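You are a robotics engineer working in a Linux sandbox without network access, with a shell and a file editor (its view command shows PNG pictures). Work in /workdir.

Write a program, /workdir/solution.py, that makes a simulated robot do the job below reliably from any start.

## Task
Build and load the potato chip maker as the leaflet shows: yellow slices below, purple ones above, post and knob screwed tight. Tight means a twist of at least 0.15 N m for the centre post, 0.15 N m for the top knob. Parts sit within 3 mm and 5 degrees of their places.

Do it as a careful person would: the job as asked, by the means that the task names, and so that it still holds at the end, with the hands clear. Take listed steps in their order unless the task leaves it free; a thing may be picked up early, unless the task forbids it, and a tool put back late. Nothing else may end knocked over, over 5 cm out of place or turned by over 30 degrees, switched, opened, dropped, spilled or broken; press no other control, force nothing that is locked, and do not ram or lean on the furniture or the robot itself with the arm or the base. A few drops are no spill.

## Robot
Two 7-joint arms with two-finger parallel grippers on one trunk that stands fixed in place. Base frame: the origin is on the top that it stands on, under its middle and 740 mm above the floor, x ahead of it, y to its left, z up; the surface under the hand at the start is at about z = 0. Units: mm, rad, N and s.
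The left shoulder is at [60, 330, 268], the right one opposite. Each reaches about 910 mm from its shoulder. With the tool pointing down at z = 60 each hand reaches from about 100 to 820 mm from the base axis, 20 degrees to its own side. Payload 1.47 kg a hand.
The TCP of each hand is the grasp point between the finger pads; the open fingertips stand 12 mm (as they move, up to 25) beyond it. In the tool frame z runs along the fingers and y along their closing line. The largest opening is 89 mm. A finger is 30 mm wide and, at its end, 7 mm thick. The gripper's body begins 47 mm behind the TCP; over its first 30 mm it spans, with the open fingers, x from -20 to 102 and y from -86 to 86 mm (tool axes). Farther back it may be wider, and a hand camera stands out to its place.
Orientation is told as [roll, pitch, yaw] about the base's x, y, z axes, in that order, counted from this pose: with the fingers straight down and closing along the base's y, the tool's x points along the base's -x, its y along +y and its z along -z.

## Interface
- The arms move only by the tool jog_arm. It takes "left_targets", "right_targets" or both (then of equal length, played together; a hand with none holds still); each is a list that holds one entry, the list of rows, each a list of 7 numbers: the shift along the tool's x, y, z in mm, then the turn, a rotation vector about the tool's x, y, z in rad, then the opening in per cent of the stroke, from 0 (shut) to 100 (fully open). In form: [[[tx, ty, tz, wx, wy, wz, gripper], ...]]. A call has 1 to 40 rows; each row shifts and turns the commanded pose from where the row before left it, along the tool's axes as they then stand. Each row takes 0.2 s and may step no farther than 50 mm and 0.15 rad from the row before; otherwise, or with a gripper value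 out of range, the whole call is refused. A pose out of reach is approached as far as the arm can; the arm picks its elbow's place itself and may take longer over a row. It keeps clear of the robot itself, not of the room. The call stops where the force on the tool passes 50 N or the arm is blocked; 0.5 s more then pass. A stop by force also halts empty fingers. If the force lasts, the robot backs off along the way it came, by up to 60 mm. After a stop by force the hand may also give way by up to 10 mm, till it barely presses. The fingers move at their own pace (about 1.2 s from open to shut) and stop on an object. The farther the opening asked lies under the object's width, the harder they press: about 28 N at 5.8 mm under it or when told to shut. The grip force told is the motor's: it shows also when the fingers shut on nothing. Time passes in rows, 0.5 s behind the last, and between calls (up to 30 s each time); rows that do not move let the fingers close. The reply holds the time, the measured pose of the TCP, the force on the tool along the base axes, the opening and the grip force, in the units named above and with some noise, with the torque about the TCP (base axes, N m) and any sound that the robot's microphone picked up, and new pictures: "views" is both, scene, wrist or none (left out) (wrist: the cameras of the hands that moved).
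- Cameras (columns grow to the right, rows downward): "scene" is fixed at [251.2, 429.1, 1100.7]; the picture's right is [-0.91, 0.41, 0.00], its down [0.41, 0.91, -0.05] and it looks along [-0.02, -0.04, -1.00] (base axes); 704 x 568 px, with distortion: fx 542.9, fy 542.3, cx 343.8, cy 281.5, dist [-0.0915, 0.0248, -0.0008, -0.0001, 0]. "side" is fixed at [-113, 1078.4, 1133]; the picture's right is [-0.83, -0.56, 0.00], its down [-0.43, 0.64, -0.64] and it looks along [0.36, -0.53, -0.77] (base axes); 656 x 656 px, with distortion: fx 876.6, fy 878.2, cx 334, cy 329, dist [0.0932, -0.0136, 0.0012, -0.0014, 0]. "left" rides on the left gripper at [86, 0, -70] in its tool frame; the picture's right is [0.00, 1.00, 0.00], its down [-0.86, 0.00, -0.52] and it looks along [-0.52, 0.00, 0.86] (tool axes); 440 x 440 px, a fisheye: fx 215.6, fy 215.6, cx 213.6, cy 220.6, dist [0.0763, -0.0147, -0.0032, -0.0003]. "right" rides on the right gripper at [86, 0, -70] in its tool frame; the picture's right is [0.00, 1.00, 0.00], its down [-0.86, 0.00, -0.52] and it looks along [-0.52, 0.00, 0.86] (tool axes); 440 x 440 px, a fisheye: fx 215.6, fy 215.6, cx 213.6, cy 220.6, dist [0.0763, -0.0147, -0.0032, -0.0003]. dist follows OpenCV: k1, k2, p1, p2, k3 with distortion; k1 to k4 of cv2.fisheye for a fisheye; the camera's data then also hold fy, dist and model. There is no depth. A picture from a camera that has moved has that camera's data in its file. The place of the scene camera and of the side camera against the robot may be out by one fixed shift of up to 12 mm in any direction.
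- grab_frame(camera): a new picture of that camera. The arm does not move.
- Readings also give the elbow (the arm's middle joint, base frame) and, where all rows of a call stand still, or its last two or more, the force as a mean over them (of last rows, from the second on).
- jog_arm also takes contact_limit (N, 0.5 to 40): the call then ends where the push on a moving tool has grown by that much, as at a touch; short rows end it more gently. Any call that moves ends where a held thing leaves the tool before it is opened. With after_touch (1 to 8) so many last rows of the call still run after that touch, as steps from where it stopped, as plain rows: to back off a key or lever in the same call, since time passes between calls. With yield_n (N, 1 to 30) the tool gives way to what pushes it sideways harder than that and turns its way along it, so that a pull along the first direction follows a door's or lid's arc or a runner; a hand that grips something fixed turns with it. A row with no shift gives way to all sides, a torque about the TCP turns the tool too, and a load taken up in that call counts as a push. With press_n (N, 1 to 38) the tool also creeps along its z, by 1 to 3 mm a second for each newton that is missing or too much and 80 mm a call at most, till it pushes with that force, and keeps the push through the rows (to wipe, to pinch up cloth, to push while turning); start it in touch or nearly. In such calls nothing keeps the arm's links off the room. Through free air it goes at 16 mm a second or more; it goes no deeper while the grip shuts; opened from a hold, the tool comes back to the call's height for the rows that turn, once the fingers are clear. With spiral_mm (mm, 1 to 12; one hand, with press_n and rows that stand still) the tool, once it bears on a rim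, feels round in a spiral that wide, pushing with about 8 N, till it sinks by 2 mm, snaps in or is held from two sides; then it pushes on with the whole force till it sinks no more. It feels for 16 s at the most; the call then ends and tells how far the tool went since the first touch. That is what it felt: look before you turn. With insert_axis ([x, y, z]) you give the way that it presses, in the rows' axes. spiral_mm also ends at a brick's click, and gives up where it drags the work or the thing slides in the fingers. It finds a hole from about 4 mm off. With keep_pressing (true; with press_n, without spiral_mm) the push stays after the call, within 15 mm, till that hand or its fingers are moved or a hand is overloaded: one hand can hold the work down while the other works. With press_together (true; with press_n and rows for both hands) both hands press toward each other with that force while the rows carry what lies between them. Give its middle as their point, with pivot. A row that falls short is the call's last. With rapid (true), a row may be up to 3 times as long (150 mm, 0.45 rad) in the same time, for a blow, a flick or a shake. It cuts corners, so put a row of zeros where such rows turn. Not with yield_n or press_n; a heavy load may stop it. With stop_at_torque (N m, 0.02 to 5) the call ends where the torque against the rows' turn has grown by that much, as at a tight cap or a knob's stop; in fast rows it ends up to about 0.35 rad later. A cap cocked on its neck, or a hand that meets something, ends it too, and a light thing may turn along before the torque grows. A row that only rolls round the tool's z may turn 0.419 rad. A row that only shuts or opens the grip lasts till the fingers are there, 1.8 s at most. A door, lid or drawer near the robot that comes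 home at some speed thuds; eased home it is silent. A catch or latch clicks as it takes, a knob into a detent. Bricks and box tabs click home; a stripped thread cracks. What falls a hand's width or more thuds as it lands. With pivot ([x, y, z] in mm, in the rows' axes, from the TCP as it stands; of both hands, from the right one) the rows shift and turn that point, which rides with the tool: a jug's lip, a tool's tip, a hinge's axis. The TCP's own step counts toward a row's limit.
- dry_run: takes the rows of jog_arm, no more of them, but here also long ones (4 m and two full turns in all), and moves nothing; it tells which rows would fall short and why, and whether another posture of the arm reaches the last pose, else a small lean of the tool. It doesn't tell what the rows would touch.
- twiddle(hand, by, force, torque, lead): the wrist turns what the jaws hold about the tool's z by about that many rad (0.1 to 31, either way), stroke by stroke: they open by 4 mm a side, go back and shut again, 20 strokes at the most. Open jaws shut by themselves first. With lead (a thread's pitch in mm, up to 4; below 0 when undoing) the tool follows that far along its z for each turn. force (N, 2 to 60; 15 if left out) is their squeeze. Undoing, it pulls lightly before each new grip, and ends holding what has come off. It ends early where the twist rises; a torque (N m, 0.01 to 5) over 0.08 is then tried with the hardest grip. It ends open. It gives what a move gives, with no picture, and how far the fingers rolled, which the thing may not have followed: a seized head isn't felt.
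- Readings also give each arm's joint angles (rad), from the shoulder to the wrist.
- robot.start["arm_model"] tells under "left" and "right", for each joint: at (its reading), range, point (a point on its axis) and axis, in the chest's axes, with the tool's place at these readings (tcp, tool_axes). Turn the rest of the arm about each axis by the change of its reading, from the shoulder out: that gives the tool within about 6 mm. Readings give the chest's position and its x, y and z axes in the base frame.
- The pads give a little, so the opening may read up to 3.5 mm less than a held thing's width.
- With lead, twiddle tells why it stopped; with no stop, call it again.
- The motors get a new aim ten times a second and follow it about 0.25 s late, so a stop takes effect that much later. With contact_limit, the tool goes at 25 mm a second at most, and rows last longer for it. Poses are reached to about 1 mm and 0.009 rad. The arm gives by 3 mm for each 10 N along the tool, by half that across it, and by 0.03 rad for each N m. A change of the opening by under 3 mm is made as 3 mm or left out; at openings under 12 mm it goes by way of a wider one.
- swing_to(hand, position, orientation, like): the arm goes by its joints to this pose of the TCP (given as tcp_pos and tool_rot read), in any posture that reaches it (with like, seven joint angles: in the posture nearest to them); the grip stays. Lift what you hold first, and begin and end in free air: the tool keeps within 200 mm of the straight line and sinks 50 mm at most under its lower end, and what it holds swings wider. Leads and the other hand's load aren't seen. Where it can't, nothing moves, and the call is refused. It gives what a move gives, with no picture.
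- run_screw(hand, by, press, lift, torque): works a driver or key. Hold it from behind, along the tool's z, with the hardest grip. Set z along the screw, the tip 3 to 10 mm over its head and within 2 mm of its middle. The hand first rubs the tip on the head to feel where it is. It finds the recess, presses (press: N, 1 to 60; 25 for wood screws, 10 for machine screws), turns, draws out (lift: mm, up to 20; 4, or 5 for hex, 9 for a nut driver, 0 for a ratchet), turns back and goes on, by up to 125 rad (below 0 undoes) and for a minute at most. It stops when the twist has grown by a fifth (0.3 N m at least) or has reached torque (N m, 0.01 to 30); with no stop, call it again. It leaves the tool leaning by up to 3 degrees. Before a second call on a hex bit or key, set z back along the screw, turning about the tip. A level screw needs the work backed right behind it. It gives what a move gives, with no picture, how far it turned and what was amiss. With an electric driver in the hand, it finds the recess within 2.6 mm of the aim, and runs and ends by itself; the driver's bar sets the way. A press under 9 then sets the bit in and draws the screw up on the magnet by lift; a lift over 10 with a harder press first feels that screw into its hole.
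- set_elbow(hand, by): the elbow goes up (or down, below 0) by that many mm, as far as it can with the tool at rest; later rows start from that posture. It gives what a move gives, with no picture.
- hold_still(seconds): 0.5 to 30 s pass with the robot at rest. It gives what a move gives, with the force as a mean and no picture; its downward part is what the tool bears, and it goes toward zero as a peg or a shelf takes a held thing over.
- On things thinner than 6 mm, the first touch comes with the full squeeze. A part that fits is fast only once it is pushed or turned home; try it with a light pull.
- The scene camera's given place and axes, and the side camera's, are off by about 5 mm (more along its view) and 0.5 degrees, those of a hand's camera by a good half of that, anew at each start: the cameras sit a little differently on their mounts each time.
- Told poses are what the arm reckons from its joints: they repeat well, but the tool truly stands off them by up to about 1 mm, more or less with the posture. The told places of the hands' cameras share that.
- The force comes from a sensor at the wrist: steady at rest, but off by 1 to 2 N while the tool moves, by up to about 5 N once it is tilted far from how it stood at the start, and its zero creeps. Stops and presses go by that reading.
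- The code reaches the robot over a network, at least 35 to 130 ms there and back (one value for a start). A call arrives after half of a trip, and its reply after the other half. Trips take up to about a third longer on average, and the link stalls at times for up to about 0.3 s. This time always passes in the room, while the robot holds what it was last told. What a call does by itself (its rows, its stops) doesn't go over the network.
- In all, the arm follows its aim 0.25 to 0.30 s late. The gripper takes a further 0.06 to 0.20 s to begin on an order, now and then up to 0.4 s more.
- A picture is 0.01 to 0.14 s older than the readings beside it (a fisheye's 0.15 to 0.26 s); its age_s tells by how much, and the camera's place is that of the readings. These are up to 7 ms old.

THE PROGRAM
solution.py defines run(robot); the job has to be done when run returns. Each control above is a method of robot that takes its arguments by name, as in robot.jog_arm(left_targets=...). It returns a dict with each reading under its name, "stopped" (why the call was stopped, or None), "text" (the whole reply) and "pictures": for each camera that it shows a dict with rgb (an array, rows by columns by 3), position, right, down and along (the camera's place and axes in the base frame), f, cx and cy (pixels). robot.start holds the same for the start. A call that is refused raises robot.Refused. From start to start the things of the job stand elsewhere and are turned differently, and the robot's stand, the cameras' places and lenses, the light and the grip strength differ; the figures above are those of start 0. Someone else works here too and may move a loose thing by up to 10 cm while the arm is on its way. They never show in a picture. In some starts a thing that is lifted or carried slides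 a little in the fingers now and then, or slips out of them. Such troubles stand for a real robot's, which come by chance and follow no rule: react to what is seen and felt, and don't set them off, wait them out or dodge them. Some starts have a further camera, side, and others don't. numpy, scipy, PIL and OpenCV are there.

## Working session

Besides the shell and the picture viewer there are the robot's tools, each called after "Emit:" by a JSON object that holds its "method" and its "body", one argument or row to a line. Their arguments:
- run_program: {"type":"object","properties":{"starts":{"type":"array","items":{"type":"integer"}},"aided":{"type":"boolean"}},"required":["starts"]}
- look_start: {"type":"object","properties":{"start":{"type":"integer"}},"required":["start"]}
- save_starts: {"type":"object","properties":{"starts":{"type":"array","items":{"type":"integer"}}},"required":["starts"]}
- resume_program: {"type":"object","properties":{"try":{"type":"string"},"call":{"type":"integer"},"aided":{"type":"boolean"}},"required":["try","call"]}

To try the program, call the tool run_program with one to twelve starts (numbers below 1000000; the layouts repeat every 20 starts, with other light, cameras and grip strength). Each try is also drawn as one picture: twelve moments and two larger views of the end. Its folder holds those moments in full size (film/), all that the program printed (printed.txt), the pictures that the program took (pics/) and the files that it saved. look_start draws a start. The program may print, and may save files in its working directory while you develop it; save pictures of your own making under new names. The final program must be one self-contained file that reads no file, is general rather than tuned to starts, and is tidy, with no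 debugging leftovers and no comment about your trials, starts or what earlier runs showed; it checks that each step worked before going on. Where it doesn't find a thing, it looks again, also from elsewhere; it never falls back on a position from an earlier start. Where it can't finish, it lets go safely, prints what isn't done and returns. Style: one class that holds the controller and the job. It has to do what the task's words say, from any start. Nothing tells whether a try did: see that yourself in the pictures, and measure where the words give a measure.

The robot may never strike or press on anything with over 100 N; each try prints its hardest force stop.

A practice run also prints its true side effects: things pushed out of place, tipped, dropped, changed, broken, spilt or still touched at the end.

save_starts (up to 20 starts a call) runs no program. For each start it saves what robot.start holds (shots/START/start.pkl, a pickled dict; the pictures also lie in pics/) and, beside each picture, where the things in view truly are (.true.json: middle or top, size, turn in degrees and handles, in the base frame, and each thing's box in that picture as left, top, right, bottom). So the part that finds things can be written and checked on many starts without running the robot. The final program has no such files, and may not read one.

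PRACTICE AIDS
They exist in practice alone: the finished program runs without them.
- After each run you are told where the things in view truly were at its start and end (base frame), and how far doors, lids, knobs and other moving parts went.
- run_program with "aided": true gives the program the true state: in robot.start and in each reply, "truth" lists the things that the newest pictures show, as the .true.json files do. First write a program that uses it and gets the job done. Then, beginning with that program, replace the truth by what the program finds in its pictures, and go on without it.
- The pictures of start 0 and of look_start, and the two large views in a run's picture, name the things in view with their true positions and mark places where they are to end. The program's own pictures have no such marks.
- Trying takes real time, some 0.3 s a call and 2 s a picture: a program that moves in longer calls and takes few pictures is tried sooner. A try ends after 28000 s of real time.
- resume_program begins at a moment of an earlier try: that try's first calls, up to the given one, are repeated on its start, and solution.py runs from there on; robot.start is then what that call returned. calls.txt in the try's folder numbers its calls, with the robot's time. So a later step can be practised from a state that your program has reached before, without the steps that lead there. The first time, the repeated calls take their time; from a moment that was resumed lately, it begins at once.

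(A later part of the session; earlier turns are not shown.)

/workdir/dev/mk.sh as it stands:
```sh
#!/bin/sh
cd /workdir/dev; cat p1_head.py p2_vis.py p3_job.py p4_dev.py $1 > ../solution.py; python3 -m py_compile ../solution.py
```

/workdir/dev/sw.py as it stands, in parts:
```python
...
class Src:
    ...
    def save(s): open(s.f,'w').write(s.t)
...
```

View /workdir/runs/136_start1039/film.png

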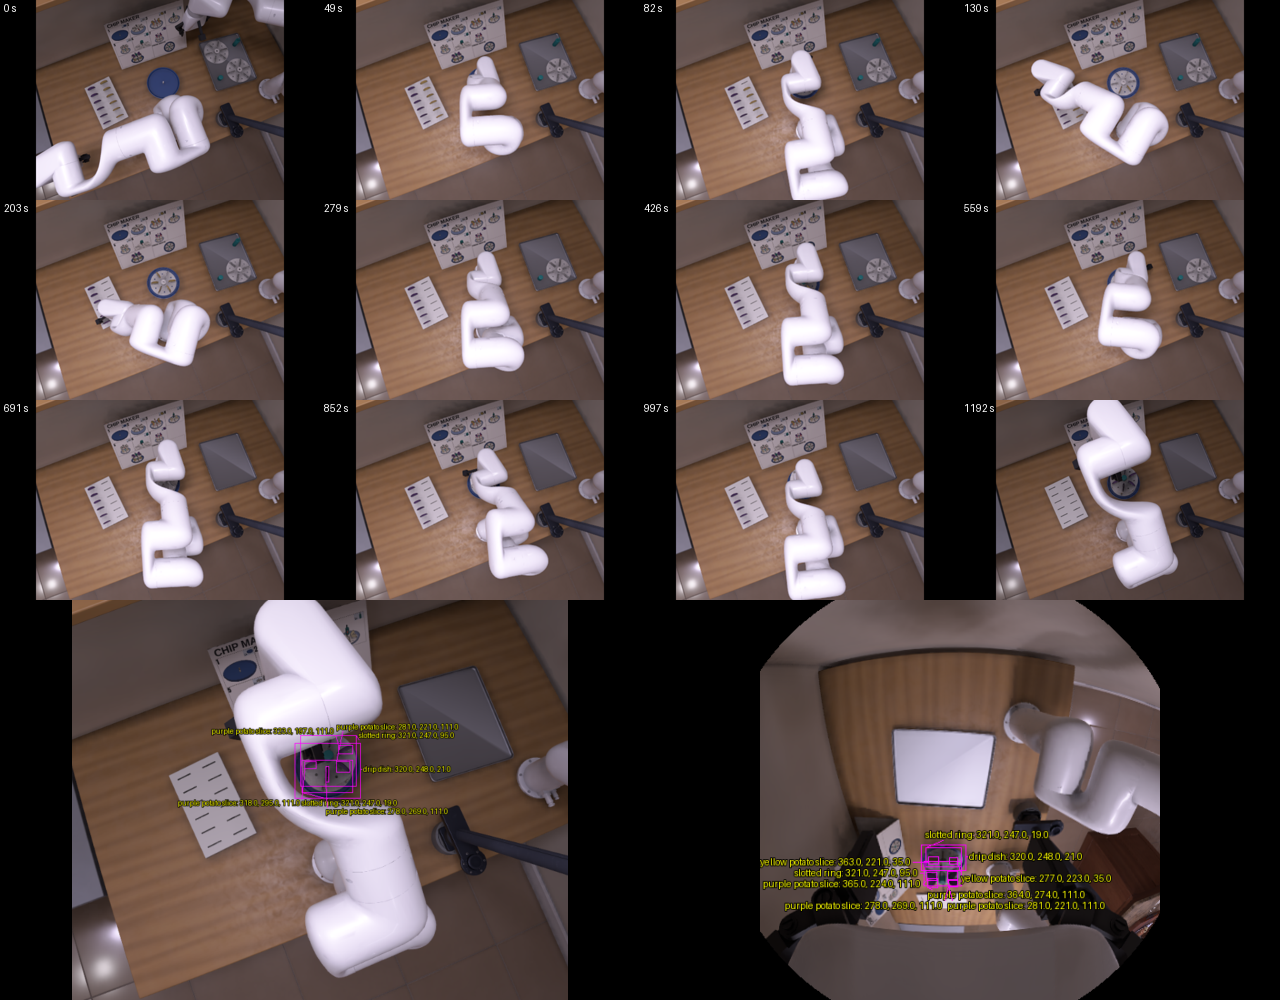

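```bash
cd /workdir && cat dev/p4_dev.py; diff dev/p3_lineup2.bak dev/p3_v9.bak | head -120; grep -n "self.log" dev/p3_job.py
```

```text
# ---- development wrapper (not part of the final program)
import pickle, time, traceback, json
class Spy:
    def __init__(s, robot):
        s.r = robot; s.start = robot.start; s.Refused = robot.Refused; s.n = 0; s.f = open('log.txt', 'w', buffering=1); s.t = 0; s.npic = 0; s.watch = None; s.tr = {}
    def __getattr__(s, name):
        def call(**k):
            s.n += 1
            try: d = getattr(s.r, name)(**k)
            except s.Refused as e:
                print(f'[{s.n}] REFUSED', name, e, file=s.f); raise
            s.t = d.get('time', s.t)
            extra = {a: b for a, b in d.items() if not a.startswith(('left', 'right', 'chest', 'stopped ', 'stops so', 'head')) and a not in ('text', 'pictures', 'time', 'truth', 'taken') and b}
            if extra: print(f'[{s.n} {s.t}]   {name}', str(extra).replace('''; the commanded pose now lies on the row's line, as far along as the tool got''', '')[:300], file=s.f)
            if d.get('pictures'):
                e = dict(d); e['pictures'] = {c: dict(p, rgb=cv2.imencode('.png', p['rgb'])[1]) for c, p in d['pictures'].items()}
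                pickle.dump(e, open(f'c{s.n:03d}.pkl', 'wb'))
                for t in d.get('truth') or []:
                    key = (t['name'], tuple(t['centre']), t.get('yaw'))
                    if False:
                        s.tr[key] = 1; print('      truth', t['name'], t['centre'], t.get('yaw'), t.get('tilt'), file=s.f)
            if s.watch: s.watch(s, name, k, d)
            return d
        return call
def run(robot):
    spy = Spy(robot); np.set_printoptions(suppress=True, precision=2, linewidth=250)
    def log(self, *w):
        if str(w[0]) in ('STEP','slice down'): pickle.dump({k: v for k, v in self.__dict__.items() if k not in ('robot', 'state') and not callable(v)}, open(f's{spy.n:03d}.pkl', 'wb'))
        print(f'[{spy.n} {spy.t}]', *[round(x, 2) if isinstance(x, float) else x for x in w], file=spy.f)
    ChipMaker.log = log
    job = ChipMaker(spy)
    if 'dev_hook' in globals(): dev_hook(job)
    try: job.run()
    except Exception: traceback.print_exc(file=spy.f); print('CRASH', traceback.format_exc()[-300:])
    print('cpu', round(time.process_time()), file=spy.f)
9c9
< TIGHT, SEATED, FIRM = 0.15, 0.22, 0.28  # twists: the least to last, the peak that tells the seat, and the aim
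---
> TIGHT = 0.22
11,12c11
< KNOB_DRAG = 0.08  # how far the knob takes the upper ring along as it is tightened
< MOST_SKEW = 0.08  # how far the slots of the two rings may be turned from each other
---
> KNOB_DRAG = 0.05  # how far the knob takes the upper ring along as it is tightened
106d104
<         self.sought = []                # where a hand has gone for a part without seeing it close up
132,134d129
<     def twist(self, hand):
<         return float(self.state[hand + "_moment"][2])
< 
326,329d320
<     def doubtful(self, pose):
<         """Whether a thing seems to stand on the robot's own stand, or where it was sought twice in vain."""
<         return pose[0][0] < SHOULDER["left"][0] or sum(flat(pose[0] - place) < 30 for place in self.sought) > 1
< 
346,347c337
<                 fits = [] if other in self.known else self.detect(view, other, np.array([330.0, y, 0]), 340)
<                 if fits := [one for one in fits if not self.doubtful(one.pose)]:
---
>                 if other not in self.known and (fits := self.detect(view, other, np.array([330.0, y, 0]), 340)):
352d341
<         self.sought.clear()
378d366
<         self.sought.clear()
388,391d375
<     def skew(self):
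<         """How far the upper ring's slots are turned from those of the lower ring."""
<         return wrap(self.rings[1] - self.rings[0], SIXTH)
< 
489a474,475
>         grip, pose = GRIPS[kind], self.place(kind)
> 
494,497d479
<         if self.sought and self.doubtful(self.place(kind)):
<             del self.known[kind]
<         grip, pose = GRIPS[kind], self.place(kind)
<         self.sought.append(pose[0])
831c813
<         if tier and abs(self.skew() - KNOB_DRAG) > 0.035 and self.tries < 4:
---
>         if tier and abs(wrap(self.rings[1] - self.rings[0] - KNOB_DRAG, SIXTH)) > 0.035 and self.tries < 4:
924,925c906,907
<     def straddle(self, kind):
<         """Puts open fingers round the post or knob; gives their hand and yaw, and its foot as seen from two sides."""
---
>     def straddle(self, hand, kind, yaw):
>         """Puts the open fingers round the post or knob; gives its foot, seen close up from two sides."""
929,930d910
<         hand, _ = self.easiest(grasps(kind, self.on_axis(SEAT_Z[kind]), (0,)))
<         yaw = bearing(self.on_axis(0)[0] - SHOULDER[hand]) - np.pi / 2
941,970c921
<         return hand, yaw, foot
< 
<     def clasp(self, hand, kind, grasp):
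<         """Closes the fingers on a part on the dish's axis; gives the twist that the sensor told before."""
<         self.settle(hand, grasp)
<         zero = self.twist(hand)
<         self.set_fingers(hand, 0.0)
<         if not self.holds(hand, GRIPS[kind].width):
<             raise RuntimeError(f"the fingers missed the {kind}")
<         return zero
< 
<     def run_down(self, hand, kind):
<         """Turns the gripped post or knob by one stroke, slowly near its seat; tells whether it has come to that."""
<         # Pressing keeps the dish from turning along; giving way keeps it from rocking, which would tip the slices.
<         near = self.gaps[kind] < PITCH[kind] * 0.75
<         rolls, give = ([0.055] * 36, {}) if near else ([np.pi / 20] * 20, {"yield_n": 2})
<         stopped = self.jog(hand, np.outer([0] * 4 + rolls, ROLL), press_n=9, stop_at_torque=SEATED, **give)
<         return "torque" in (stopped or "")
< 
<     def tighten(self, hand, kind, zero):
<         """Turns the seated post or knob on in short steps until it is firm; gives the most twist that lasted."""
<         twist = 0.0
<         self.jog(hand, np.zeros((4, 6)), press_n=9)
<         for _ in range(7):
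<             self.jog(hand, [ROLL * 0.09 / PITCH[kind]], press_n=9)
<             twist = max(twist, self.twist(hand) - zero)
<             self.log("twist", self.twist(hand) - zero, self.state[hand + "_contact_force"], self.tool(hand)[0][2])
<             if twist >= FIRM:
<                 break
<         return twist
---
>         return foot
973c924
<         """Sets the post or knob on its thread, and turns it until it is firm or the fingers get it no tighter."""
---
>         """Sets the post or knob on its thread, and turns it until two grips running find it tight."""
978c929,931
<         (hand, yaw, middle), seated, twists = self.straddle(kind), False, []
---
>         hand, _ = self.easiest(grasps(kind, self.on_axis(SEAT_Z[kind]), (0,)))
>         yaw = bearing(self.on_axis(0)[0] - SHOULDER[hand]) - np.pi / 2
>         middle, stops = self.straddle(hand, kind, yaw), 0
980,984c933,940
<             foot = at_height(middle, SEAT_Z[kind] + self.gaps[kind])
<             zero = self.clasp(hand, kind, grasps(kind, upright(foot, yaw))[0])
<             before = self.tool(hand)
<             twists = [*twists, self.tighten(hand, kind, zero)] if seated else []
<             seated = twists[-1] > TIGHT / 2 if twists else self.run_down(hand, kind)
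---
>             self.settle(hand, grasps(kind, upright(at_height(middle, SEAT_Z[kind] + self.gaps[kind]), yaw))[0])
>             self.set_fingers(hand, 0.0)
>             if not self.holds(hand, GRIPS[kind].width):
>                 raise RuntimeError(f"the fingers missed the {kind}")
>             # Near the seat: slowly, and pressing harder, so that the dish does not turn along.
>             near, before = stops or self.gaps[kind] < PITCH[kind] * 0.75, self.tool(hand)
>             rolls = [0] * 4 + [0.025 if stops else 0.055] * 36 if near else [np.pi / 20] * 20
>             stopped = self.jog(hand, np.outer(rolls, np.eye(6)[5]), press_n=9 if near else 3, stop_at_torque=TIGHT)
988,990c944,947
<             self.log("stroke", rolled, middle, self.state[hand + "_gripper_force"], zero, twists)
<             self.set_fingers(hand, GRIPS[kind].opening)
<             if len(twists) == 3 or max(twists, default=0) >= FIRM:
---
>             self.log("stroke", rolled, middle, self.state[hand + "_contact_force"], self.state[hand + "_moment"])
>             self.set_fingers(hand, GRIPS[kind].width + 10)
160:            self.log("short", self.tool(hand)[0], pose[0], self.state[hand + "_joint angles"])
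183:            self.log("lower", left, sunk, (self.tool(hand)[0] - pose[0]) @ pose[1])
291:        self.log("calibrate", hand, fingers.match)
351:                    self.log("search", other, [(one.pose[0].round(1), round(one.seen, 2), round(one.match, 2)) for one in fits])
371:        self.log("confirm", kind, seen.pose[0].round(1), np.degrees(bearing(seen.pose[1][:, 0])).round(1), round(seen.seen, 2), round(seen.match, 2))
374:            self.log("again", kind, [(one.pose[0].round(1), round(one.seen, 2), round(one.match, 2)) for one in fits])
400:        self.log("see ring", tier, seen.pose[0].round(1), np.degrees(bearing(seen.pose[1][:, 0])).round(1), round(seen.seen, 2), round(seen.match, 2))
412:        self.log("leans", [lean and round(lean, 3) for lean in leans.values()])
424:        self.log("stock", "".join(self.stock.get(k, "-")[0] for k in range(12)))
441:        self.log("width", self.width(hand), self.state[hand + "_gripper_force"], self.state[hand + "_contact_force"])
454:        self.log("grab", kind, hand, "miss", (self.tool(hand)[0] - grasp[0]).round(1), self.state[hand + "_joint angles"])
483:        self.log("in hand", held.kind, (shift @ tool[1]).round(1), np.degrees(before[1] @ turn @ tool[1]).round(1), round(seen.seen, 2), round(seen.match, 2))
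529:        self.log("slice", colour, compose(invert(pose), seen.pose)[0].round(1), round(seen.seen, 2), round(seen.match, 2))
597:            self.log("stray", kind, near, [(one.pose[0].round(1), round(np.degrees(slant(one.pose[1][:, 1 if kind in COLOURS else 2]))), round(one.seen, 2), round(one.match, 2)) for one in fits])
631:        self.log("slide", middle, way, slant(-tool[1][:, 2]), here[0] - tool[0], self.state[hand + "_contact_force"])
633:        self.log("slid", self.tool(hand)[0] - here[0], self.state[hand + "_contact_force"])
668:        self.log("pick", hand, width, costs[index], seen.pose[0] - thing[0], seen.match, "yaw", bearing(-tool[1][:, 0]), "slant", slant(-tool[1][:, 2]))
691:        self.log("pick down", left, (self.tool(hand)[0] - tool[0]) @ tool[1], self.state[hand + "_contact_force"])
701:            self.log("pinch", opening, self.width(hand), self.state[hand + "_gripper_force"], self.state[hand + "_contact_force"], self.tool(hand)[0][2] - tip_length(opening))
706:            self.log("pinched", lift, lying.match, lifted.match, lying.pose[0] - pose[0], lifted.pose[0] - pose[0])
751:        self.log("meet", lean, (self.tool(taker)[0] - grasp[0]) @ grasp[1], self.state[giver + "_joint angles"], self.state[taker + "_joint angles"], self.picture(taker) and "")
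802:        self.log("tip", held.kind, slid, self.state[held.hand + "_contact_force"])
820:            self.log("slip on", self.held.kind, left, (self.tool(hand)[0] - seat[0]) @ seat[1], self.state[hand + "_contact_force"])
864:        self.log("slice down", k, left, "slid", apply(invert(tool), middle) - self.held.pose[0], ((self.tool(hand)[0] - seat[0]) @ seat[1]).round(1), self.state[hand + "_contact_force"])
891:            self.log('covered', round(np.degrees(bearing(slot[1][:, 0]))), hand, aside, np.degrees(lean))
945:        self.log("stands", seen.pose[0], seen.seen, seen.match)
985:            self.log("twist", self.twist(hand) - zero, self.state[hand + "_contact_force"], self.tool(hand)[0][2])
1014:            self.log("stroke", rolled, middle, self.state[hand + "_gripper_force"], zero, twists)
1044:            self.log("STEP", step.__name__, *arguments)
1049:                self.log("SETBACK", trouble)
```

```bash
cd /workdir && python3 - <<'EOF'
from PIL import Image, ImageDraw
n=['240','297','301','306','324','329','349','353','375','379','384','453']
im=Image.new('RGB',(440*4,440*3))
for i,k in enumerate(n):
    p=Image.open(f'runs/136_start1039/pics/{k}_left.png').convert('RGB'); ImageDraw.Draw(p).text((5,5),k,fill='yellow'); im.paste(p,(440*(i%4),440*(i//4)))
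im.save('/tmp/v1039.png')
EOF
```

```text
(no output)
```

View /tmp/v1039.png

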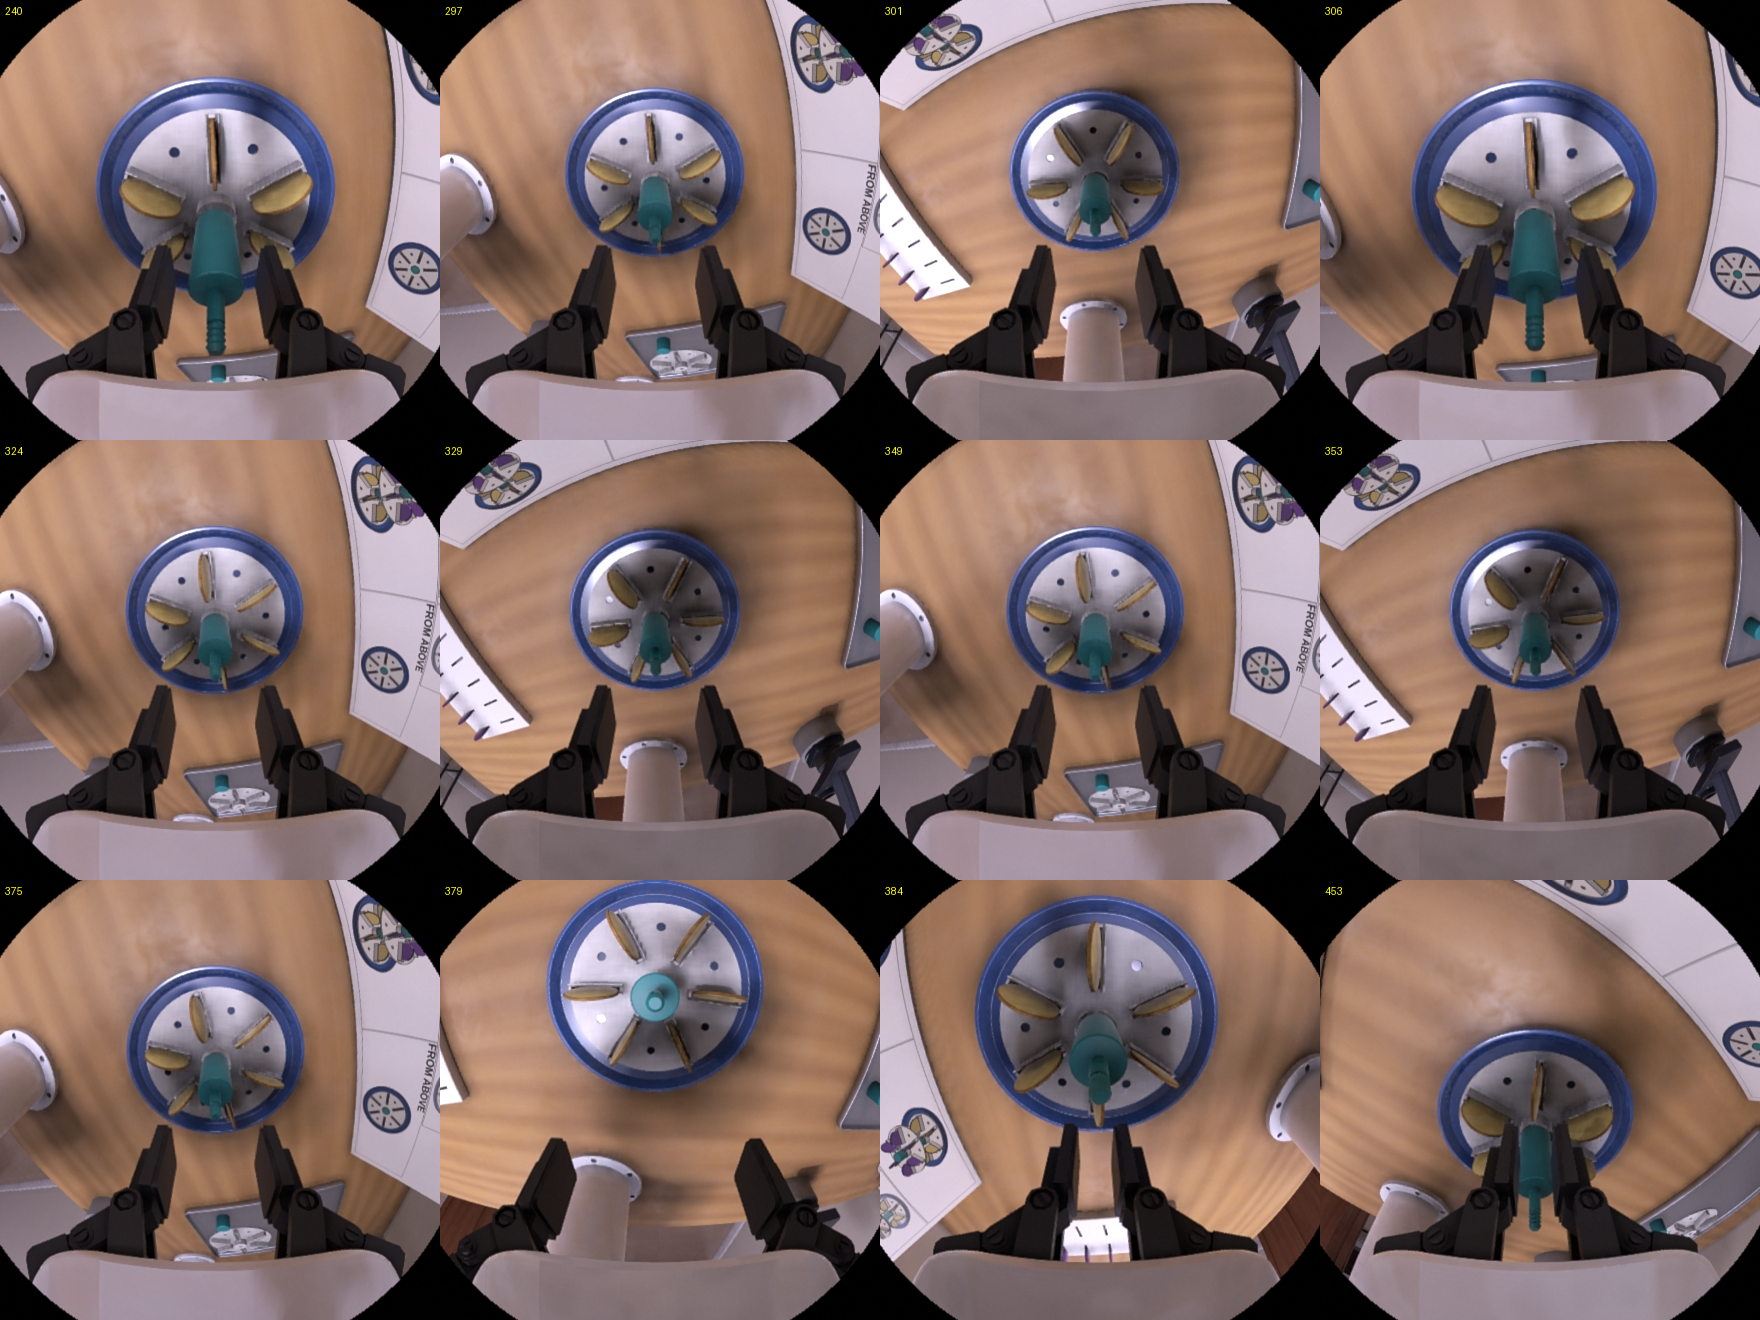

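```bash
cd /workdir && cat > dev/h_none.py <<'EOF'
EOF
sh dev/mk.sh h_none.py && echo built
```

```text
built
```

Emit:
{"method": "run_program", "body": {
  "starts": [1039,1037,1033],
  "aided": true
}}

```text
start 1039: the program ran to its end; ended at 990 s after 669 calls; force stops 0; side effects: none; picture: runs/137_start1039/film.png
truly, at the start (base frame, mm): drip dish middle [324.0, 249.0, 21.0], turned 168.0 degrees; slotted ring middle [233.0, -208.0, 13.0], turned -94.0 degrees; yellow potato slice middle [232.0, 548.0, 28.0], turned -84.0 degrees; yellow potato slice middle [275.0, 553.0, 28.0], turned -84.0 degrees; yellow potato slice middle [319.0, 557.0, 28.0], turned -84.0 degrees; yellow potato slice middle [363.0, 562.0, 28.0], turned -84.0 degrees; yellow potato slice middle [407.0, 566.0, 28.0], turned -84.0 degrees; yellow potato slice middle [450.0, 571.0, 28.0], turned -84.0 degrees; slotted ring middle [390.0, -129.0, 13.0], turned -94.0 degrees; purple potato slice middle [223.0, 628.0, 28.0], turned -84.0 degrees; purple potato slice middle [267.0, 632.0, 28.0], turned -84.0 degrees; purple potato slice middle [311.0, 637.0, 28.0], turned -84.0 degrees; purple potato slice middle [355.0, 641.0, 28.0], turned -84.0 degrees; purple potato slice middle [399.0, 646.0, 28.0], turned -84.0 degrees; purple potato slice middle [442.0, 650.0, 28.0], turned -84.0 degrees; centre post middle [395.0, -260.0, 49.0], turned 86.0 degrees
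truly, at the end (base frame, mm): drip dish middle [324.0, 248.0, 21.0], turned 168.0 degrees; slotted ring middle [324.0, 247.0, 95.0], turned -51.0 degrees; yellow potato slice middle [373.0, 257.0, 35.0], turned -167.0 degrees; yellow potato slice middle [357.0, 210.0, 35.0], turned 132.0 degrees; yellow potato slice middle [309.0, 199.0, 35.0], turned 72.0 degrees; yellow potato slice middle [339.0, 294.0, 35.0], turned -106.0 degrees; yellow potato slice middle [277.0, 237.0, 35.0], turned -170.0 degrees; yellow potato slice middle [291.0, 282.0, 35.0], turned 132.0 degrees; slotted ring middle [324.0, 247.0, 19.0], turned -48.0 degrees; purple potato slice middle [373.0, 255.0, 111.0], turned -171.0 degrees; purple potato slice middle [356.0, 208.0, 111.0], turned 129.0 degrees; purple potato slice middle [277.0, 239.0, 111.0], turned -171.0 degrees; purple potato slice middle [342.0, 293.0, 111.0], turned -110.0 degrees; purple potato slice middle [306.0, 200.0, 111.0], turned 69.0 degrees; purple potato slice middle [293.0, 284.0, 111.0], turned 129.0 degrees; centre post middle [324.0, 248.0, 72.0], turned 106.0 degrees
The post is tight at 0.30 N m.
The knob is tight at 0.34 N m.
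Setback: the slice did not go into its slot.
Setback: the slice did not go into its slot.
Setback: the slice did not go into its slot.
Setback: the slice did not go into its slot.
Setback: the purple slice slipped out of the fingers.
Setback: the slice did not go into its slot.
Setback: the slice did not go into its slot.
Setback: the slice did not go into its slot.
Setback: the slice did not go into its slot.
Setback: the slice did not go into its slot.
Setback: the slice did not go into its slot.

start 1037: the program ran to its end; ended at 946 s after 587 calls; force stops 0; side effects: none; picture: runs/137_start1037/film.png
truly, at the start (base frame, mm): drip dish middle [362.0, -145.0, 21.0], turned -93.0 degrees; slotted ring middle [225.0, -593.0, 13.0], turned -83.0 degrees; yellow potato slice middle [232.0, 170.0, 28.0], turned -99.0 degrees; yellow potato slice middle [276.0, 163.0, 28.0], turned -99.0 degrees; yellow potato slice middle [319.0, 156.0, 28.0], turned -99.0 degrees; yellow potato slice middle [363.0, 149.0, 28.0], turned -99.0 degrees; yellow potato slice middle [406.0, 142.0, 28.0], turned -99.0 degrees; yellow potato slice middle [450.0, 135.0, 28.0], turned -99.0 degrees; slotted ring middle [363.0, -486.0, 13.0], turned -83.0 degrees; purple potato slice middle [245.0, 249.0, 28.0], turned -99.0 degrees; purple potato slice middle [289.0, 242.0, 28.0], turned -99.0 degrees; purple potato slice middle [332.0, 235.0, 28.0], turned -99.0 degrees; purple potato slice middle [375.0, 228.0, 28.0], turned -99.0 degrees; purple potato slice middle [419.0, 221.0, 28.0], turned -99.0 degrees; purple potato slice middle [462.0, 214.0, 28.0], turned -99.0 degrees; centre post middle [393.0, -613.0, 49.0], turned 97.0 degrees
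truly, at the end (base frame, mm): drip dish middle [362.0, -145.0, 21.0], turned -93.0 degrees; slotted ring middle [362.0, -144.0, 19.0], turned -20.0 degrees; yellow potato slice middle [371.0, -194.0, 35.0], turned -80.0 degrees; yellow potato slice middle [408.0, -161.0, 35.0], turned -20.0 degrees; yellow potato slice middle [324.0, -176.0, 35.0], turned 40.0 degrees; yellow potato slice middle [401.0, -112.0, 35.0], turned -140.0 degrees; yellow potato slice middle [315.0, -127.0, 35.0], turned -21.0 degrees; yellow potato slice middle [354.0, -96.0, 35.0], turned -80.0 degrees; slotted ring middle [362.0, -146.0, 95.0], turned -20.0 degrees; purple potato slice middle [371.0, -197.0, 111.0], turned -80.0 degrees; purple potato slice middle [408.0, -163.0, 111.0], turned -20.0 degrees; purple potato slice middle [322.0, -179.0, 111.0], turned 40.0 degrees; purple potato slice middle [401.0, -112.0, 111.0], turned -140.0 degrees; purple potato slice middle [314.0, -128.0, 111.0], turned -20.0 degrees; purple potato slice middle [353.0, -95.0, 111.0], turned -80.0 degrees; centre post middle [362.0, -145.0, 72.0], turned 147.0 degrees
The post is tight at 0.32 N m.
The knob is tight at 0.31 N m.

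start 1033: the program ran to its end; ended at 984 s after 625 calls; force stops 0; side effects: none; picture: runs/137_start1033/film.png
truly, at the start (base frame, mm): drip dish middle [332.0, 117.0, 21.0], turned -17.0 degrees; slotted ring middle [226.0, -305.0, 13.0], turned -91.0 degrees; yellow potato slice middle [230.0, 373.0, 28.0], turned -75.0 degrees; yellow potato slice middle [273.0, 384.0, 28.0], turned -75.0 degrees; yellow potato slice middle [315.0, 395.0, 28.0], turned -75.0 degrees; yellow potato slice middle [358.0, 407.0, 28.0], turned -75.0 degrees; yellow potato slice middle [400.0, 418.0, 28.0], turned -75.0 degrees; yellow potato slice middle [443.0, 429.0, 28.0], turned -75.0 degrees; slotted ring middle [378.0, -218.0, 13.0], turned -91.0 degrees; purple potato slice middle [210.0, 450.0, 28.0], turned -75.0 degrees; purple potato slice middle [252.0, 461.0, 28.0], turned -75.0 degrees; purple potato slice middle [295.0, 473.0, 28.0], turned -75.0 degrees; purple potato slice middle [337.0, 484.0, 28.0], turned -75.0 degrees; purple potato slice middle [380.0, 495.0, 28.0], turned -75.0 degrees; purple potato slice middle [422.0, 507.0, 28.0], turned -75.0 degrees; centre post middle [390.0, -348.0, 49.0], turned 89.0 degrees
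truly, at the end (base frame, mm): drip dish middle [332.0, 117.0, 21.0], turned -17.0 degrees; slotted ring middle [333.0, 117.0, 19.0], turned -67.0 degrees; yellow potato slice middle [352.0, 71.0, 35.0], turned 112.0 degrees; yellow potato slice middle [384.0, 111.0, 35.0], turned -7.0 degrees; yellow potato slice middle [303.0, 77.0, 35.0], turned -128.0 degrees; yellow potato slice middle [363.0, 156.0, 35.0], turned 52.0 degrees; yellow potato slice middle [283.0, 123.0, 35.0], turned -7.0 degrees; yellow potato slice middle [314.0, 163.0, 35.0], turned -67.0 degrees; slotted ring middle [333.0, 118.0, 95.0], turned -67.0 degrees; purple potato slice middle [352.0, 73.0, 111.0], turned 113.0 degrees; purple potato slice middle [384.0, 112.0, 111.0], turned 172.0 degrees; purple potato slice middle [302.0, 77.0, 111.0], turned 53.0 degrees; purple potato slice middle [364.0, 159.0, 111.0], turned -127.0 degrees; purple potato slice middle [284.0, 124.0, 111.0], turned 173.0 degrees; purple potato slice middle [314.0, 163.0, 111.0], turned 113.0 degrees; centre post middle [332.0, 117.0, 72.0], turned 139.0 degrees
The post is tight at 0.32 N m.
Setback: the upper ring has turned on its stud.
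The knob is tight at 0.30 N m.
```

```bash
cd /workdir && cp dev/final_v10.py solution.py && grep -n "STEP\|SETBACK\|stands\|slice down\|lower\|see ring 1\|width\|leans" runs/137_start1039/log.txt | cut -c1-190 | sed -n '30,200p'
```

```text
100:[196 280.5] stands [323.74 246.08  39.  ] 1.0 0.85
112:[254 394.9] stands [326.03 248.32  30.24] 1.0 0.87
113:[254 394.9] STEP load 0
115:[258 399.7] leans [-0.017, -0.004, -0.009, 0.013, 0.004, -0.009]
116:[258 399.7] STEP put_ring 1
119:[268 413.1] width 28.7 28.1 [0.1, -0.3, 1.6]
124:[276 426.4] lower 9.93 0.0 [-0.43  0.22 -9.93]
130:[284 433.9] lower 33.1 0.5 [ -0.33  -1.   -32.6 ]
136:[291 442.6] lower 3.0 0.0 [-0.27  0.04 -3.  ]
138:[296 448.7] see ring 1 [324.4 245.9  87.2] 76.9 1.0 0.83
139:[296 448.7] leans [None, None, None, None, None, None]
140:[296 448.7] STEP screw_on knob
143:[309 466.9] width 27.5 27.8 [0.1, 0.5, 0.4]
145:[314 472.7] see ring 1 [324.6 246.7  87.1] 77.5 0.68 0.85
148:[317 478.5] lower 10.11 0.0 [  0.26   0.02 -10.11]
151:[320 480.9] see ring 1 [324.4 246.7  87.3] 77.6 0.69 0.8
154:[325 485.8] see ring 1 [324.5 246.9  87.1] 77.6 0.68 0.83
158:[333 494.7] stands [324.75 246.47 113.74] 1.0 0.8
177:[425 681.9] stands [326.02 248.14 106.17] 1.0 0.59
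178:[425 681.9] STEP check_covered
183:[441 700.6] STEP load 1
184:[444 704.3] see ring 1 [324.5 245.8  87.1] 69.4 1.0 0.81
185:[444 704.3] leans [None, None, None, None, None, None]
191:[452 716.9] width 2.3 25.0 [0.3, 0.3, 0.2]
192:[457 723.0] see ring 1 [325.9 245.9  87.5] 69.5 1.0 0.82
195:[460 727.0] lower 12.3 0.5 [  0.29  -0.15 -11.8 ]
196:[460 727.0] slice down 2 11.8 slid [ 0. -0. -1.] [  0.3  -0.1 -11.8] [0.3, 1.0, 0.1]
197:[460 727.0] SETBACK the slice did not go into its slot
198:[461 728.3] STEP load 1
199:[463 730.0] see ring 1 [325.7 246.   87.6] 69.8 1.0 0.84
202:[469 736.2] lower 11.75 0.7 [ -0.08  -0.67 -11.05]
203:[469 736.2] slice down 2 11.05 slid [-0.    0.   -1.25] [ -0.1  -0.7 -11. ] [0.0, 0.9, -0.4]
204:[469 736.2] SETBACK the slice did not go into its slot
205:[470 737.5] STEP load 1
206:[473 741.3] see ring 1 [324.  246.7  87.6] 70.1 1.0 0.81
209:[479 749.4] lower 6.35 6.0 [ 0.07 -0.55 -0.35]
210:[479 749.4] slice down 1 0.35 slid [ 0.    0.   -0.75] [ 0.1 -0.6 -0.3] [0.4, 0.5, 0.4]
214:[491 764.8] width 2.3 24.4 [-0.5, 0.2, -0.1]
215:[496 772.5] see ring 1 [325.8 246.4  87.5] 70.3 1.0 0.84
218:[499 776.3] lower 11.65 0.3 [ -0.29  -0.14 -11.35]
219:[499 776.3] slice down 2 11.35 slid [-0.01 -0.   -1.25] [ -0.3  -0.1 -11.3] [0.1, 0.6, -0.1]
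220:[499 776.3] SETBACK the slice did not go into its slot
221:[500 777.6] STEP load 1
222:[502 779.3] see ring 1 [325.7 246.1  87.6] 70.6 1.0 0.81
225:[505 782.9] lower 12.55 0.2 [  0.2    0.15 -12.35]
226:[505 782.9] slice down 2 12.35 slid [-0.   -0.01 -1.25] [  0.2   0.1 -12.3] [-0.3, 0.7, 0.0]
227:[505 782.9] SETBACK the slice did not go into its slot
228:[506 784.2] STEP load 1
229:[509 789.0] see ring 1 [324.4 248.3  86.5] 70.4 0.6 0.83
232:[512 794.4] lower 5.35 4.4 [ 0.19 -0.26 -0.95]
233:[512 794.4] slice down 3 0.95 slid [-0.    0.   -1.25] [ 0.2 -0.3 -0.9] [-0.1, 0.1, 0.4]
237:[524 810.5] width 2.3 24.3 [0.4, 0.4, 0.1]
239:[525 811.7] SETBACK the purple slice slipped out of the fingers
240:[526 813.1] STEP load 1
241:[529 817.5] see ring 1 [324.1 245.8  87.1] 70.3 1.0 0.72
242:[529 817.5] leans [None, 0.013, None, 0.0, None, None]
248:[540 831.8] width 2.3 24.6 [0.2, 0.4, -0.1]
249:[545 838.0] see ring 1 [325.4 246.   87.5] 70.4 1.0 0.8
252:[551 844.7] lower 14.3 0.0 [  0.16   1.17 -14.3 ]
253:[551 844.7] slice down 2 14.3 slid [-0.  0.  1.] [  0.2   1.2 -14.3] [0.1, 0.4, 0.0]
254:[551 844.7] SETBACK the slice did not go into its slot
255:[552 846.0] STEP load 1
256:[555 849.3] see ring 1 [326.3 246.2  86.2] 71.4 0.71 0.68
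258:[558 853.6] slice down 0 1.35 slid [-0.01 -0.02  4.75] [-0.3 -1.1 -1.4] [-0.3, 0.4, 0.3]
262:[569 867.0] width 2.3 24.3 [0.4, 0.3, -0.1]
263:[574 873.9] see ring 1 [325.8 246.   87.5] 70.2 1.0 0.82
266:[577 879.7] lower 11.7 10.5 [ 0.31 -0.98 -1.2 ]
267:[577 879.7] slice down 2 1.2 slid [-0.01 -0.   -1.5 ] [ 0.3 -1.  -1.2] [0.5, 0.2, 0.5]
271:[589 895.8] width 2.3 24.3 [0.3, 0.3, 0.0]
272:[594 902.0] see ring 1 [324.  247.3  86.7] 70.1 0.58 0.75
275:[599 907.2] lower 10.4 -0.2 [  0.15  -0.63 -10.6 ]
276:[599 907.2] slice down 4 10.6 slid [-0.  -0.  -1.5] [  0.2  -0.6 -10.6] [1.2, 0.7, -0.3]
277:[599 907.2] SETBACK the slice did not go into its slot
278:[600 908.6] STEP load 1
279:[602 910.2] see ring 1 [323.9 247.2  86.6] 70.1 0.57 0.74
281:[604 913.9] slice down 4 1.4 slid [ 0.    0.01 -1.5 ] [-0.3 -0.2 -1.4] [1.1, 0.3, 0.4]
285:[616 928.9] width 2.3 24.5 [-0.6, 0.0, -0.1]
286:[621 935.0] see ring 1 [324.9 246.9  86.5] 69.6 0.62 0.76
289:[626 940.1] lower 12.9 0.5 [  0.09   0.01 -12.4 ]
290:[626 940.1] slice down 5 12.4 slid [ 0.  -0.  -1.5] [  0.1   0.  -12.4] [0.0, 0.9, -0.2]
291:[626 940.1] SETBACK the slice did not go into its slot
292:[627 941.5] STEP load 1
293:[629 943.1] see ring 1 [324.8 246.7  86.5] 69.5 0.62 0.78
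296:[632 946.9] lower 12.1 0.9 [ -0.33  -0.5  -11.2 ]
297:[632 946.9] slice down 5 11.2 slid [-0.01  0.   -1.5 ] [ -0.3  -0.5 -11.2] [-0.1, 1.4, -0.8]
298:[632 946.9] SETBACK the slice did not go into its slot
299:[633 948.3] STEP load 1
300:[635 949.8] see ring 1 [324.9 246.7  86.4] 69.6 0.6 0.75
303:[641 956.2] lower 12.9 1.4 [ -0.43  -0.08 -11.5 ]
305:[642 957.3] lower 11.5 0.1 [ -0.44   0.01 -11.4 ]
306:[642 957.3] slice down 5 11.4 slid [ 0.01  0.01 -1.5 ] [ -0.4   0.  -11.4] [-0.1, 1.2, -0.5]
307:[642 957.3] SETBACK the slice did not go into its slot
308:[643 958.7] STEP load 1
309:[645 960.2] see ring 1 [324.9 246.5  86.4] 69.0 0.63 0.75
312:[651 966.3] lower 12.0 0.2 [  0.15  -0.51 -11.8 ]
313:[651 966.3] slice down 5 11.8 slid [-0.  -0.  -1.5] [  0.2  -0.5 -11.8] [0.2, 1.0, -0.6]
314:[651 966.3] SETBACK the slice did not go into its slot
315:[652 967.7] STEP load 1
316:[654 969.3] see ring 1 [324.8 246.6  86.5] 68.5 0.62 0.76
319:[660 976.8] lower 12.5 9.1 [ 0.38 -0.82 -3.4 ]
320:[661 978.2] lower 3.4 2.1 [-0.13 -0.8  -1.3 ]
321:[661 978.2] slice down 5 1.3 slid [ 0.01  0.01 -1.5 ] [-0.1 -0.8 -1.3] [0.0, 0.7, 0.5]
322:[666 984.5] see ring 1 [323.9 245.2  87.1] 68.6 1.0 0.76
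323:[666 984.5] leans [-0.009, 0.009, 0.004, 0.026, 0.009, -0.009]
324:[666 984.5] STEP put_back
325:[666 984.5] STEP park left
326:[669 990.3] STEP park right
```

```bash
cd /workdir && head -40 runs/137_start1039/log.txt | cut -c1-200; echo; grep -h "calibrate left\|calibrate right" runs/13[47]_start*/log.txt | grep -v STEP | awk '{print $4,$5}' | tr '\n' ';'; echo; for d in runs/13[47]_start* runs/128_start*; do echo "$d $(grep -h 'calibrate [lr]' $d/log.txt | grep -v STEP| awk '{print $5}' | tr '\n' ' ') | $(grep -h stands $d/log.txt | sed 's/.*\[\(.*\)\].*/\1/' | awk '{print $3}' | tr '\n' ' ') | misses $(grep -c 'did not go into' $d/log.txt)"; done; cat dev/lib.py | head -60
```

```text
[0 0] STEP calibrate left
[1 0.8] calibrate left 0.92
[1 0.8] STEP calibrate right
[2 1.7] calibrate right 0.97
[2 1.7] STEP put_ring 0
[7 14.3] search dish [(array([325.9, 246.5,  -0.6]), 1.0, 0.64)]
[7 14.3] search ring [(array([ 388.5, -136.9,    5.1]), 1.0, 0.93)]
[7 14.3] search knob [(array([225.6, -81.6,   3. ]), 1.0, 0.96)]
[10 19.4] confirm ring [ 389.4 -130.1    6.3] 25.0 0.83 0.89
[15 24.7] grab ring left miss [0.1 0.3 0.9] [0.925, 0.564, 0.026, 1.84, -0.021, 0.735, -0.169]
[16 26.1] width 28.7 28.1 [0.2, 0.1, -0.1]
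[21 33.2] in hand ring [ 0.1  0.7 -0.2] [-0.4  0.1 -0.2] 0.72 0.89
[21 33.2] confirm dish [324.7 247.4   0. ] 0.0 0.33 0.83
[23 38.3]   jog_arm {'stopped': "stopped in row 15 (left hand): the force on the tool changed by as much as was asked"}
[24 39.5]   jog_arm {'stopped': "stopped in row 4 (left hand): the force on the tool changed by as much as was asked"}
[24 39.5] lower 10.17 0.0 [ -0.22  -0.28 -10.17]
[24 39.5] tip ring 2.17 [-0.1, 0.0, 0.2]
[27 42.0] in hand ring [ 0.1  0.7 -0.2] [-0.3  0.1 -0.1] 0.72 0.9
[27 42.0] confirm dish [324.7 247.1   0.1] 0.0 0.34 0.85
[30 45.0]   jog_arm {'stopped': "stopped in row 4 (left hand): the force on the tool changed by as much as was asked"}
[31 52.0]   jog_arm {'stopped': "stopped in row 32 (left hand): the force on the tool changed by as much as was asked"}
[31 52.0] lower 31.6 28.6 [-0.02 -0.67 -3.  ]
[32 53.2]   jog_arm {'stopped': "stopped in row 3 (left hand): the force on the tool changed by as much as was asked"}
[32 53.2] lower 3.0 0.0 [-0.02 -0.67 -3.  ]
[32 53.2] slip on ring -0.0 [-0.02 -0.66  0.  ] [-0.7, 0.5, 1.1]
[38 60.4] see ring 0 [325.2 245.8  11.2] 72.9 1.0 0.83
[38 60.4] leans [None, None, None, None, None, None]
[38 60.4] STEP load 0
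[39 61.4] see ring 0 [325.2 245.8  11.2] 72.9 1.0 0.79
[39 61.4] leans [None, None, None, None, None, None]
[42 66.9] search rack [(array([339.8, 595.8,   2.6]), 1.0, 0.95)]
[44 69.7] confirm rack [340.5 597.3   2. ] 95.3 1.0 0.83
[44 69.7] stock yyyyyypppppp
[47 74.7] confirm rack [337.7 600.6  -0.3] 95.4 0.53 0.77
[47 74.7] slice yellow [-0.7 -0.1 -0. ] 1.0 0.94
[49 78.0] grab yellow left miss [0.  0.  0.5] [-0.494, 0.244, -0.058, 2.285, 0.028, 0.607, 1.094]
[50 79.6] width 2.3 24.6 [0.1, -0.1, 0.2]
[55 86.4] see ring 0 [323.5 246.5  11.7] 72.9 1.0 0.84
[57 90.0] slice down 1 0.8 slid [-0.  0. -1.] [ 0.8 -0.3 -0.8] [-0.1, 0.1, 1.5]
[63 98.4] confirm rack [338.6 600.5   0.3] 95.3 0.67 0.79

left 1.0;right 1.0;left 1.0;right 0.97;left 1.0;right 1.0;left 0.98;right 0.95;left 0.98;right 1.0;left 1.0;right 1.0;left 1.0;right 0.99;left 1.0;right 0.98;left 1.0;right 0.98;left 1.0;right 1.0;left 0.98;right 1.0;left 1.0;right 1.0;left 1.0;right 1.0;left 1.0;right 1.0;left 0.92;right 0.97;
runs/134_start1000 1.0 1.0  | 37.03 28.5 110.18 103.72  | misses 0
runs/134_start1002 1.0 0.97  | 35.54 27.33 109.31 102.94  | misses 0
runs/134_start1003 1.0 1.0  | 37.03 27.99 110.07 103.34  | misses 0
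runs/134_start1005 0.98 0.95  | 37.61 28.43 111.59 104.62  | misses 0
runs/134_start1006 0.98 1.0  | 35.78 27.83 110.62 103.8  | misses 0
runs/134_start1010 1.0 1.0  | 37.09 29.16 110.99 104.59  | misses 0
runs/134_start1011 1.0 0.99  | 36.18 28.65 110.25 103.84  | misses 0
runs/134_start1013 1.0 0.98  | 36.41 28.23 110.93 103.81  | misses 0
runs/134_start1016 1.0 0.98  | 36.37 27.52 109.73 102.59  | misses 0
runs/134_start1017 1.0 1.0  | 35.39 27.79 109.79 103.55  | misses 0
runs/134_start981 0.98 1.0  | 35.35 27.98 109.38 102.78  | misses 0
runs/134_start998 1.0 1.0  | 35.34 28.18 109.52 103.  | misses 0
runs/137_start1033 1.0 1.0  | 36.4 28.53 110.91 103.66  | misses 0
runs/137_start1037 1.0 1.0  | 35.63 28.91 109.74 103.58  | misses 0
runs/137_start1039 0.92 0.97  | 39. 30.24 113.74 106.17  | misses 10
runs/128_start980 1.0 0.95  | 36.81 28.9 110.89 104.25  | misses 0
runs/128_start981 0.98 1.0  | 35.96 28.13 109.43 103.24  | misses 0
runs/128_start982 1.0 0.99  | 36.51 28.83 110.38 103.65  | misses 0
runs/128_start983 1.0 1.0  | 37.09 28.87 110.15 104.05  | misses 0
runs/128_start984 1.0 0.95  | 37.32 28.73 110.82 104.36  | misses 0
runs/128_start985 0.98 0.99  | 37.55 28.79 111.35 103.98  | misses 0
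runs/128_start986 1.0 0.98  | 35.16 27.12 109.28 103.15  | misses 0
runs/128_start987 0.99 0.98  | 37. 27.58 110.05 103.56  | misses 0
runs/128_start988 0.95 0.97  | 36.43 27.99 109.71 103.14  | misses 0
runs/128_start989 1.0 1.0  | 36.94 29.09 110.97 104.01  | misses 0
runs/128_start997 1.0 1.0  | 36.13 28.05 109.74 103.32  | misses 0
runs/128_start998 1.0 1.0  | 35.13 27.39 109.52 103.06  | misses 0
import pickle,json,glob,time
exec(open('/workdir/dev/p1_head.py').read()+open('/workdir/dev/p2_vis.py').read())
CAM0 = (np.array([86.0, 0.0, -70.0]),
          Rotation.from_matrix([[0, -0.8557, -0.5174], [1, 0, 0], [0, -0.5174, 0.8557]]).as_matrix())
np.set_printoptions(suppress=True,precision=2,linewidth=220)
def calib(pic):
    told=told_pose(pic); tool=compose(told,invert(CAM0)); f=fit_fingers(make_view(pic,told),tool)
    return compose(invert(f.pose),told),f.match
def hview(pic,mount,width):
    tool=compose(told_pose(pic),invert(CAM0)); v=make_view(pic,compose(tool,mount)); hide_hand(v,tool,width); v.tool=tool; return v
def pk(f):
    d=pickle.load(open(f,'rb')); h,p=list(d['pictures'].items())[0]; return p,d['last'].get(h+'_width'),d
def truth(s):
    T={}
    for f in glob.glob(f'/workdir/shots/{s}/pics/*.true.json'):
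        for t in json.load(open(f))['things']: T[(t['name'],tuple(t['centre']))]=t
    return list(T.values())
def draw(v,items,sc=2):
    im=v.rgb.copy(); im[v.free==0]*=0.6; im=cv2.resize(im.astype(np.uint8),None,fx=sc,fy=sc,interpolation=cv2.INTER_CUBIC)
    for ol,pose in items:
        for P,T,t in ol(apply(invert(pose),v.pose[0])):
            if len(P):
                for u in project(v,apply(pose,P)): cv2.circle(im,tuple(np.round((u+.5)*sc-.5).astype(int).tolist()),1,(255,0,0),-1)
    return im[...,::-1]
def tile(ims,cols,name):
    ims=list(ims)
    while len(ims)%cols: ims.append(ims[0]*0)
    cv2.imwrite(f'/workdir/v/{name}.png',np.vstack([np.hstack(ims[i:i+cols]) for i in range(0,len(ims),cols)]))
def load(run,n):
    d=pickle.load(open(f'/workdir/runs/{run}/c{n:03d}.pkl','rb'))
    for p in d['pictures'].values(): p['rgb']=cv2.imdecode(p['rgb'],1)
    return d
def toolof(d,h): return np.array(d[h+'_tcp_pos'],float),Rotation.from_euler('xyz',d[h+'_tool_rot']).as_matrix()@DOWN
_m={}
def rview(run,n):
    d=load(run,n); h=list(d['pictures'])[0]
    if (run,h) not in _m:
        for f in sorted(glob.glob(f'/workdir/runs/{run}/c*.pkl')):
            c=load(run,int(f[-7:-4]))
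            if h in c['pictures']: break
        p=c['pictures'][h]; told=told_pose(p); _m[run,h]=compose(invert(fit_fingers(make_view(p,told),toolof(c,h)).pose),told)
    t=toolof(d,h); v=make_view(d['pictures'][h],compose(t,_m[run,h])); hide_hand(v,t,d[h+'_width']); v.tool=t; v.d=d; v.hand=h
    return v
def tr(v,name): return [t for t in v.d['truth'] if name in t['name']]
def crop(v,point,items,r=35,sc=7):
    u=project(v,point); im=draw(v,items,sc); im=cv2.copyMakeBorder(im,*[r*sc+2000]*4,0); x,y=np.clip((u*sc).astype(int),-2000,5000)+2000
    return im[y:y+2*r*sc,x:x+2*r*sc]
```

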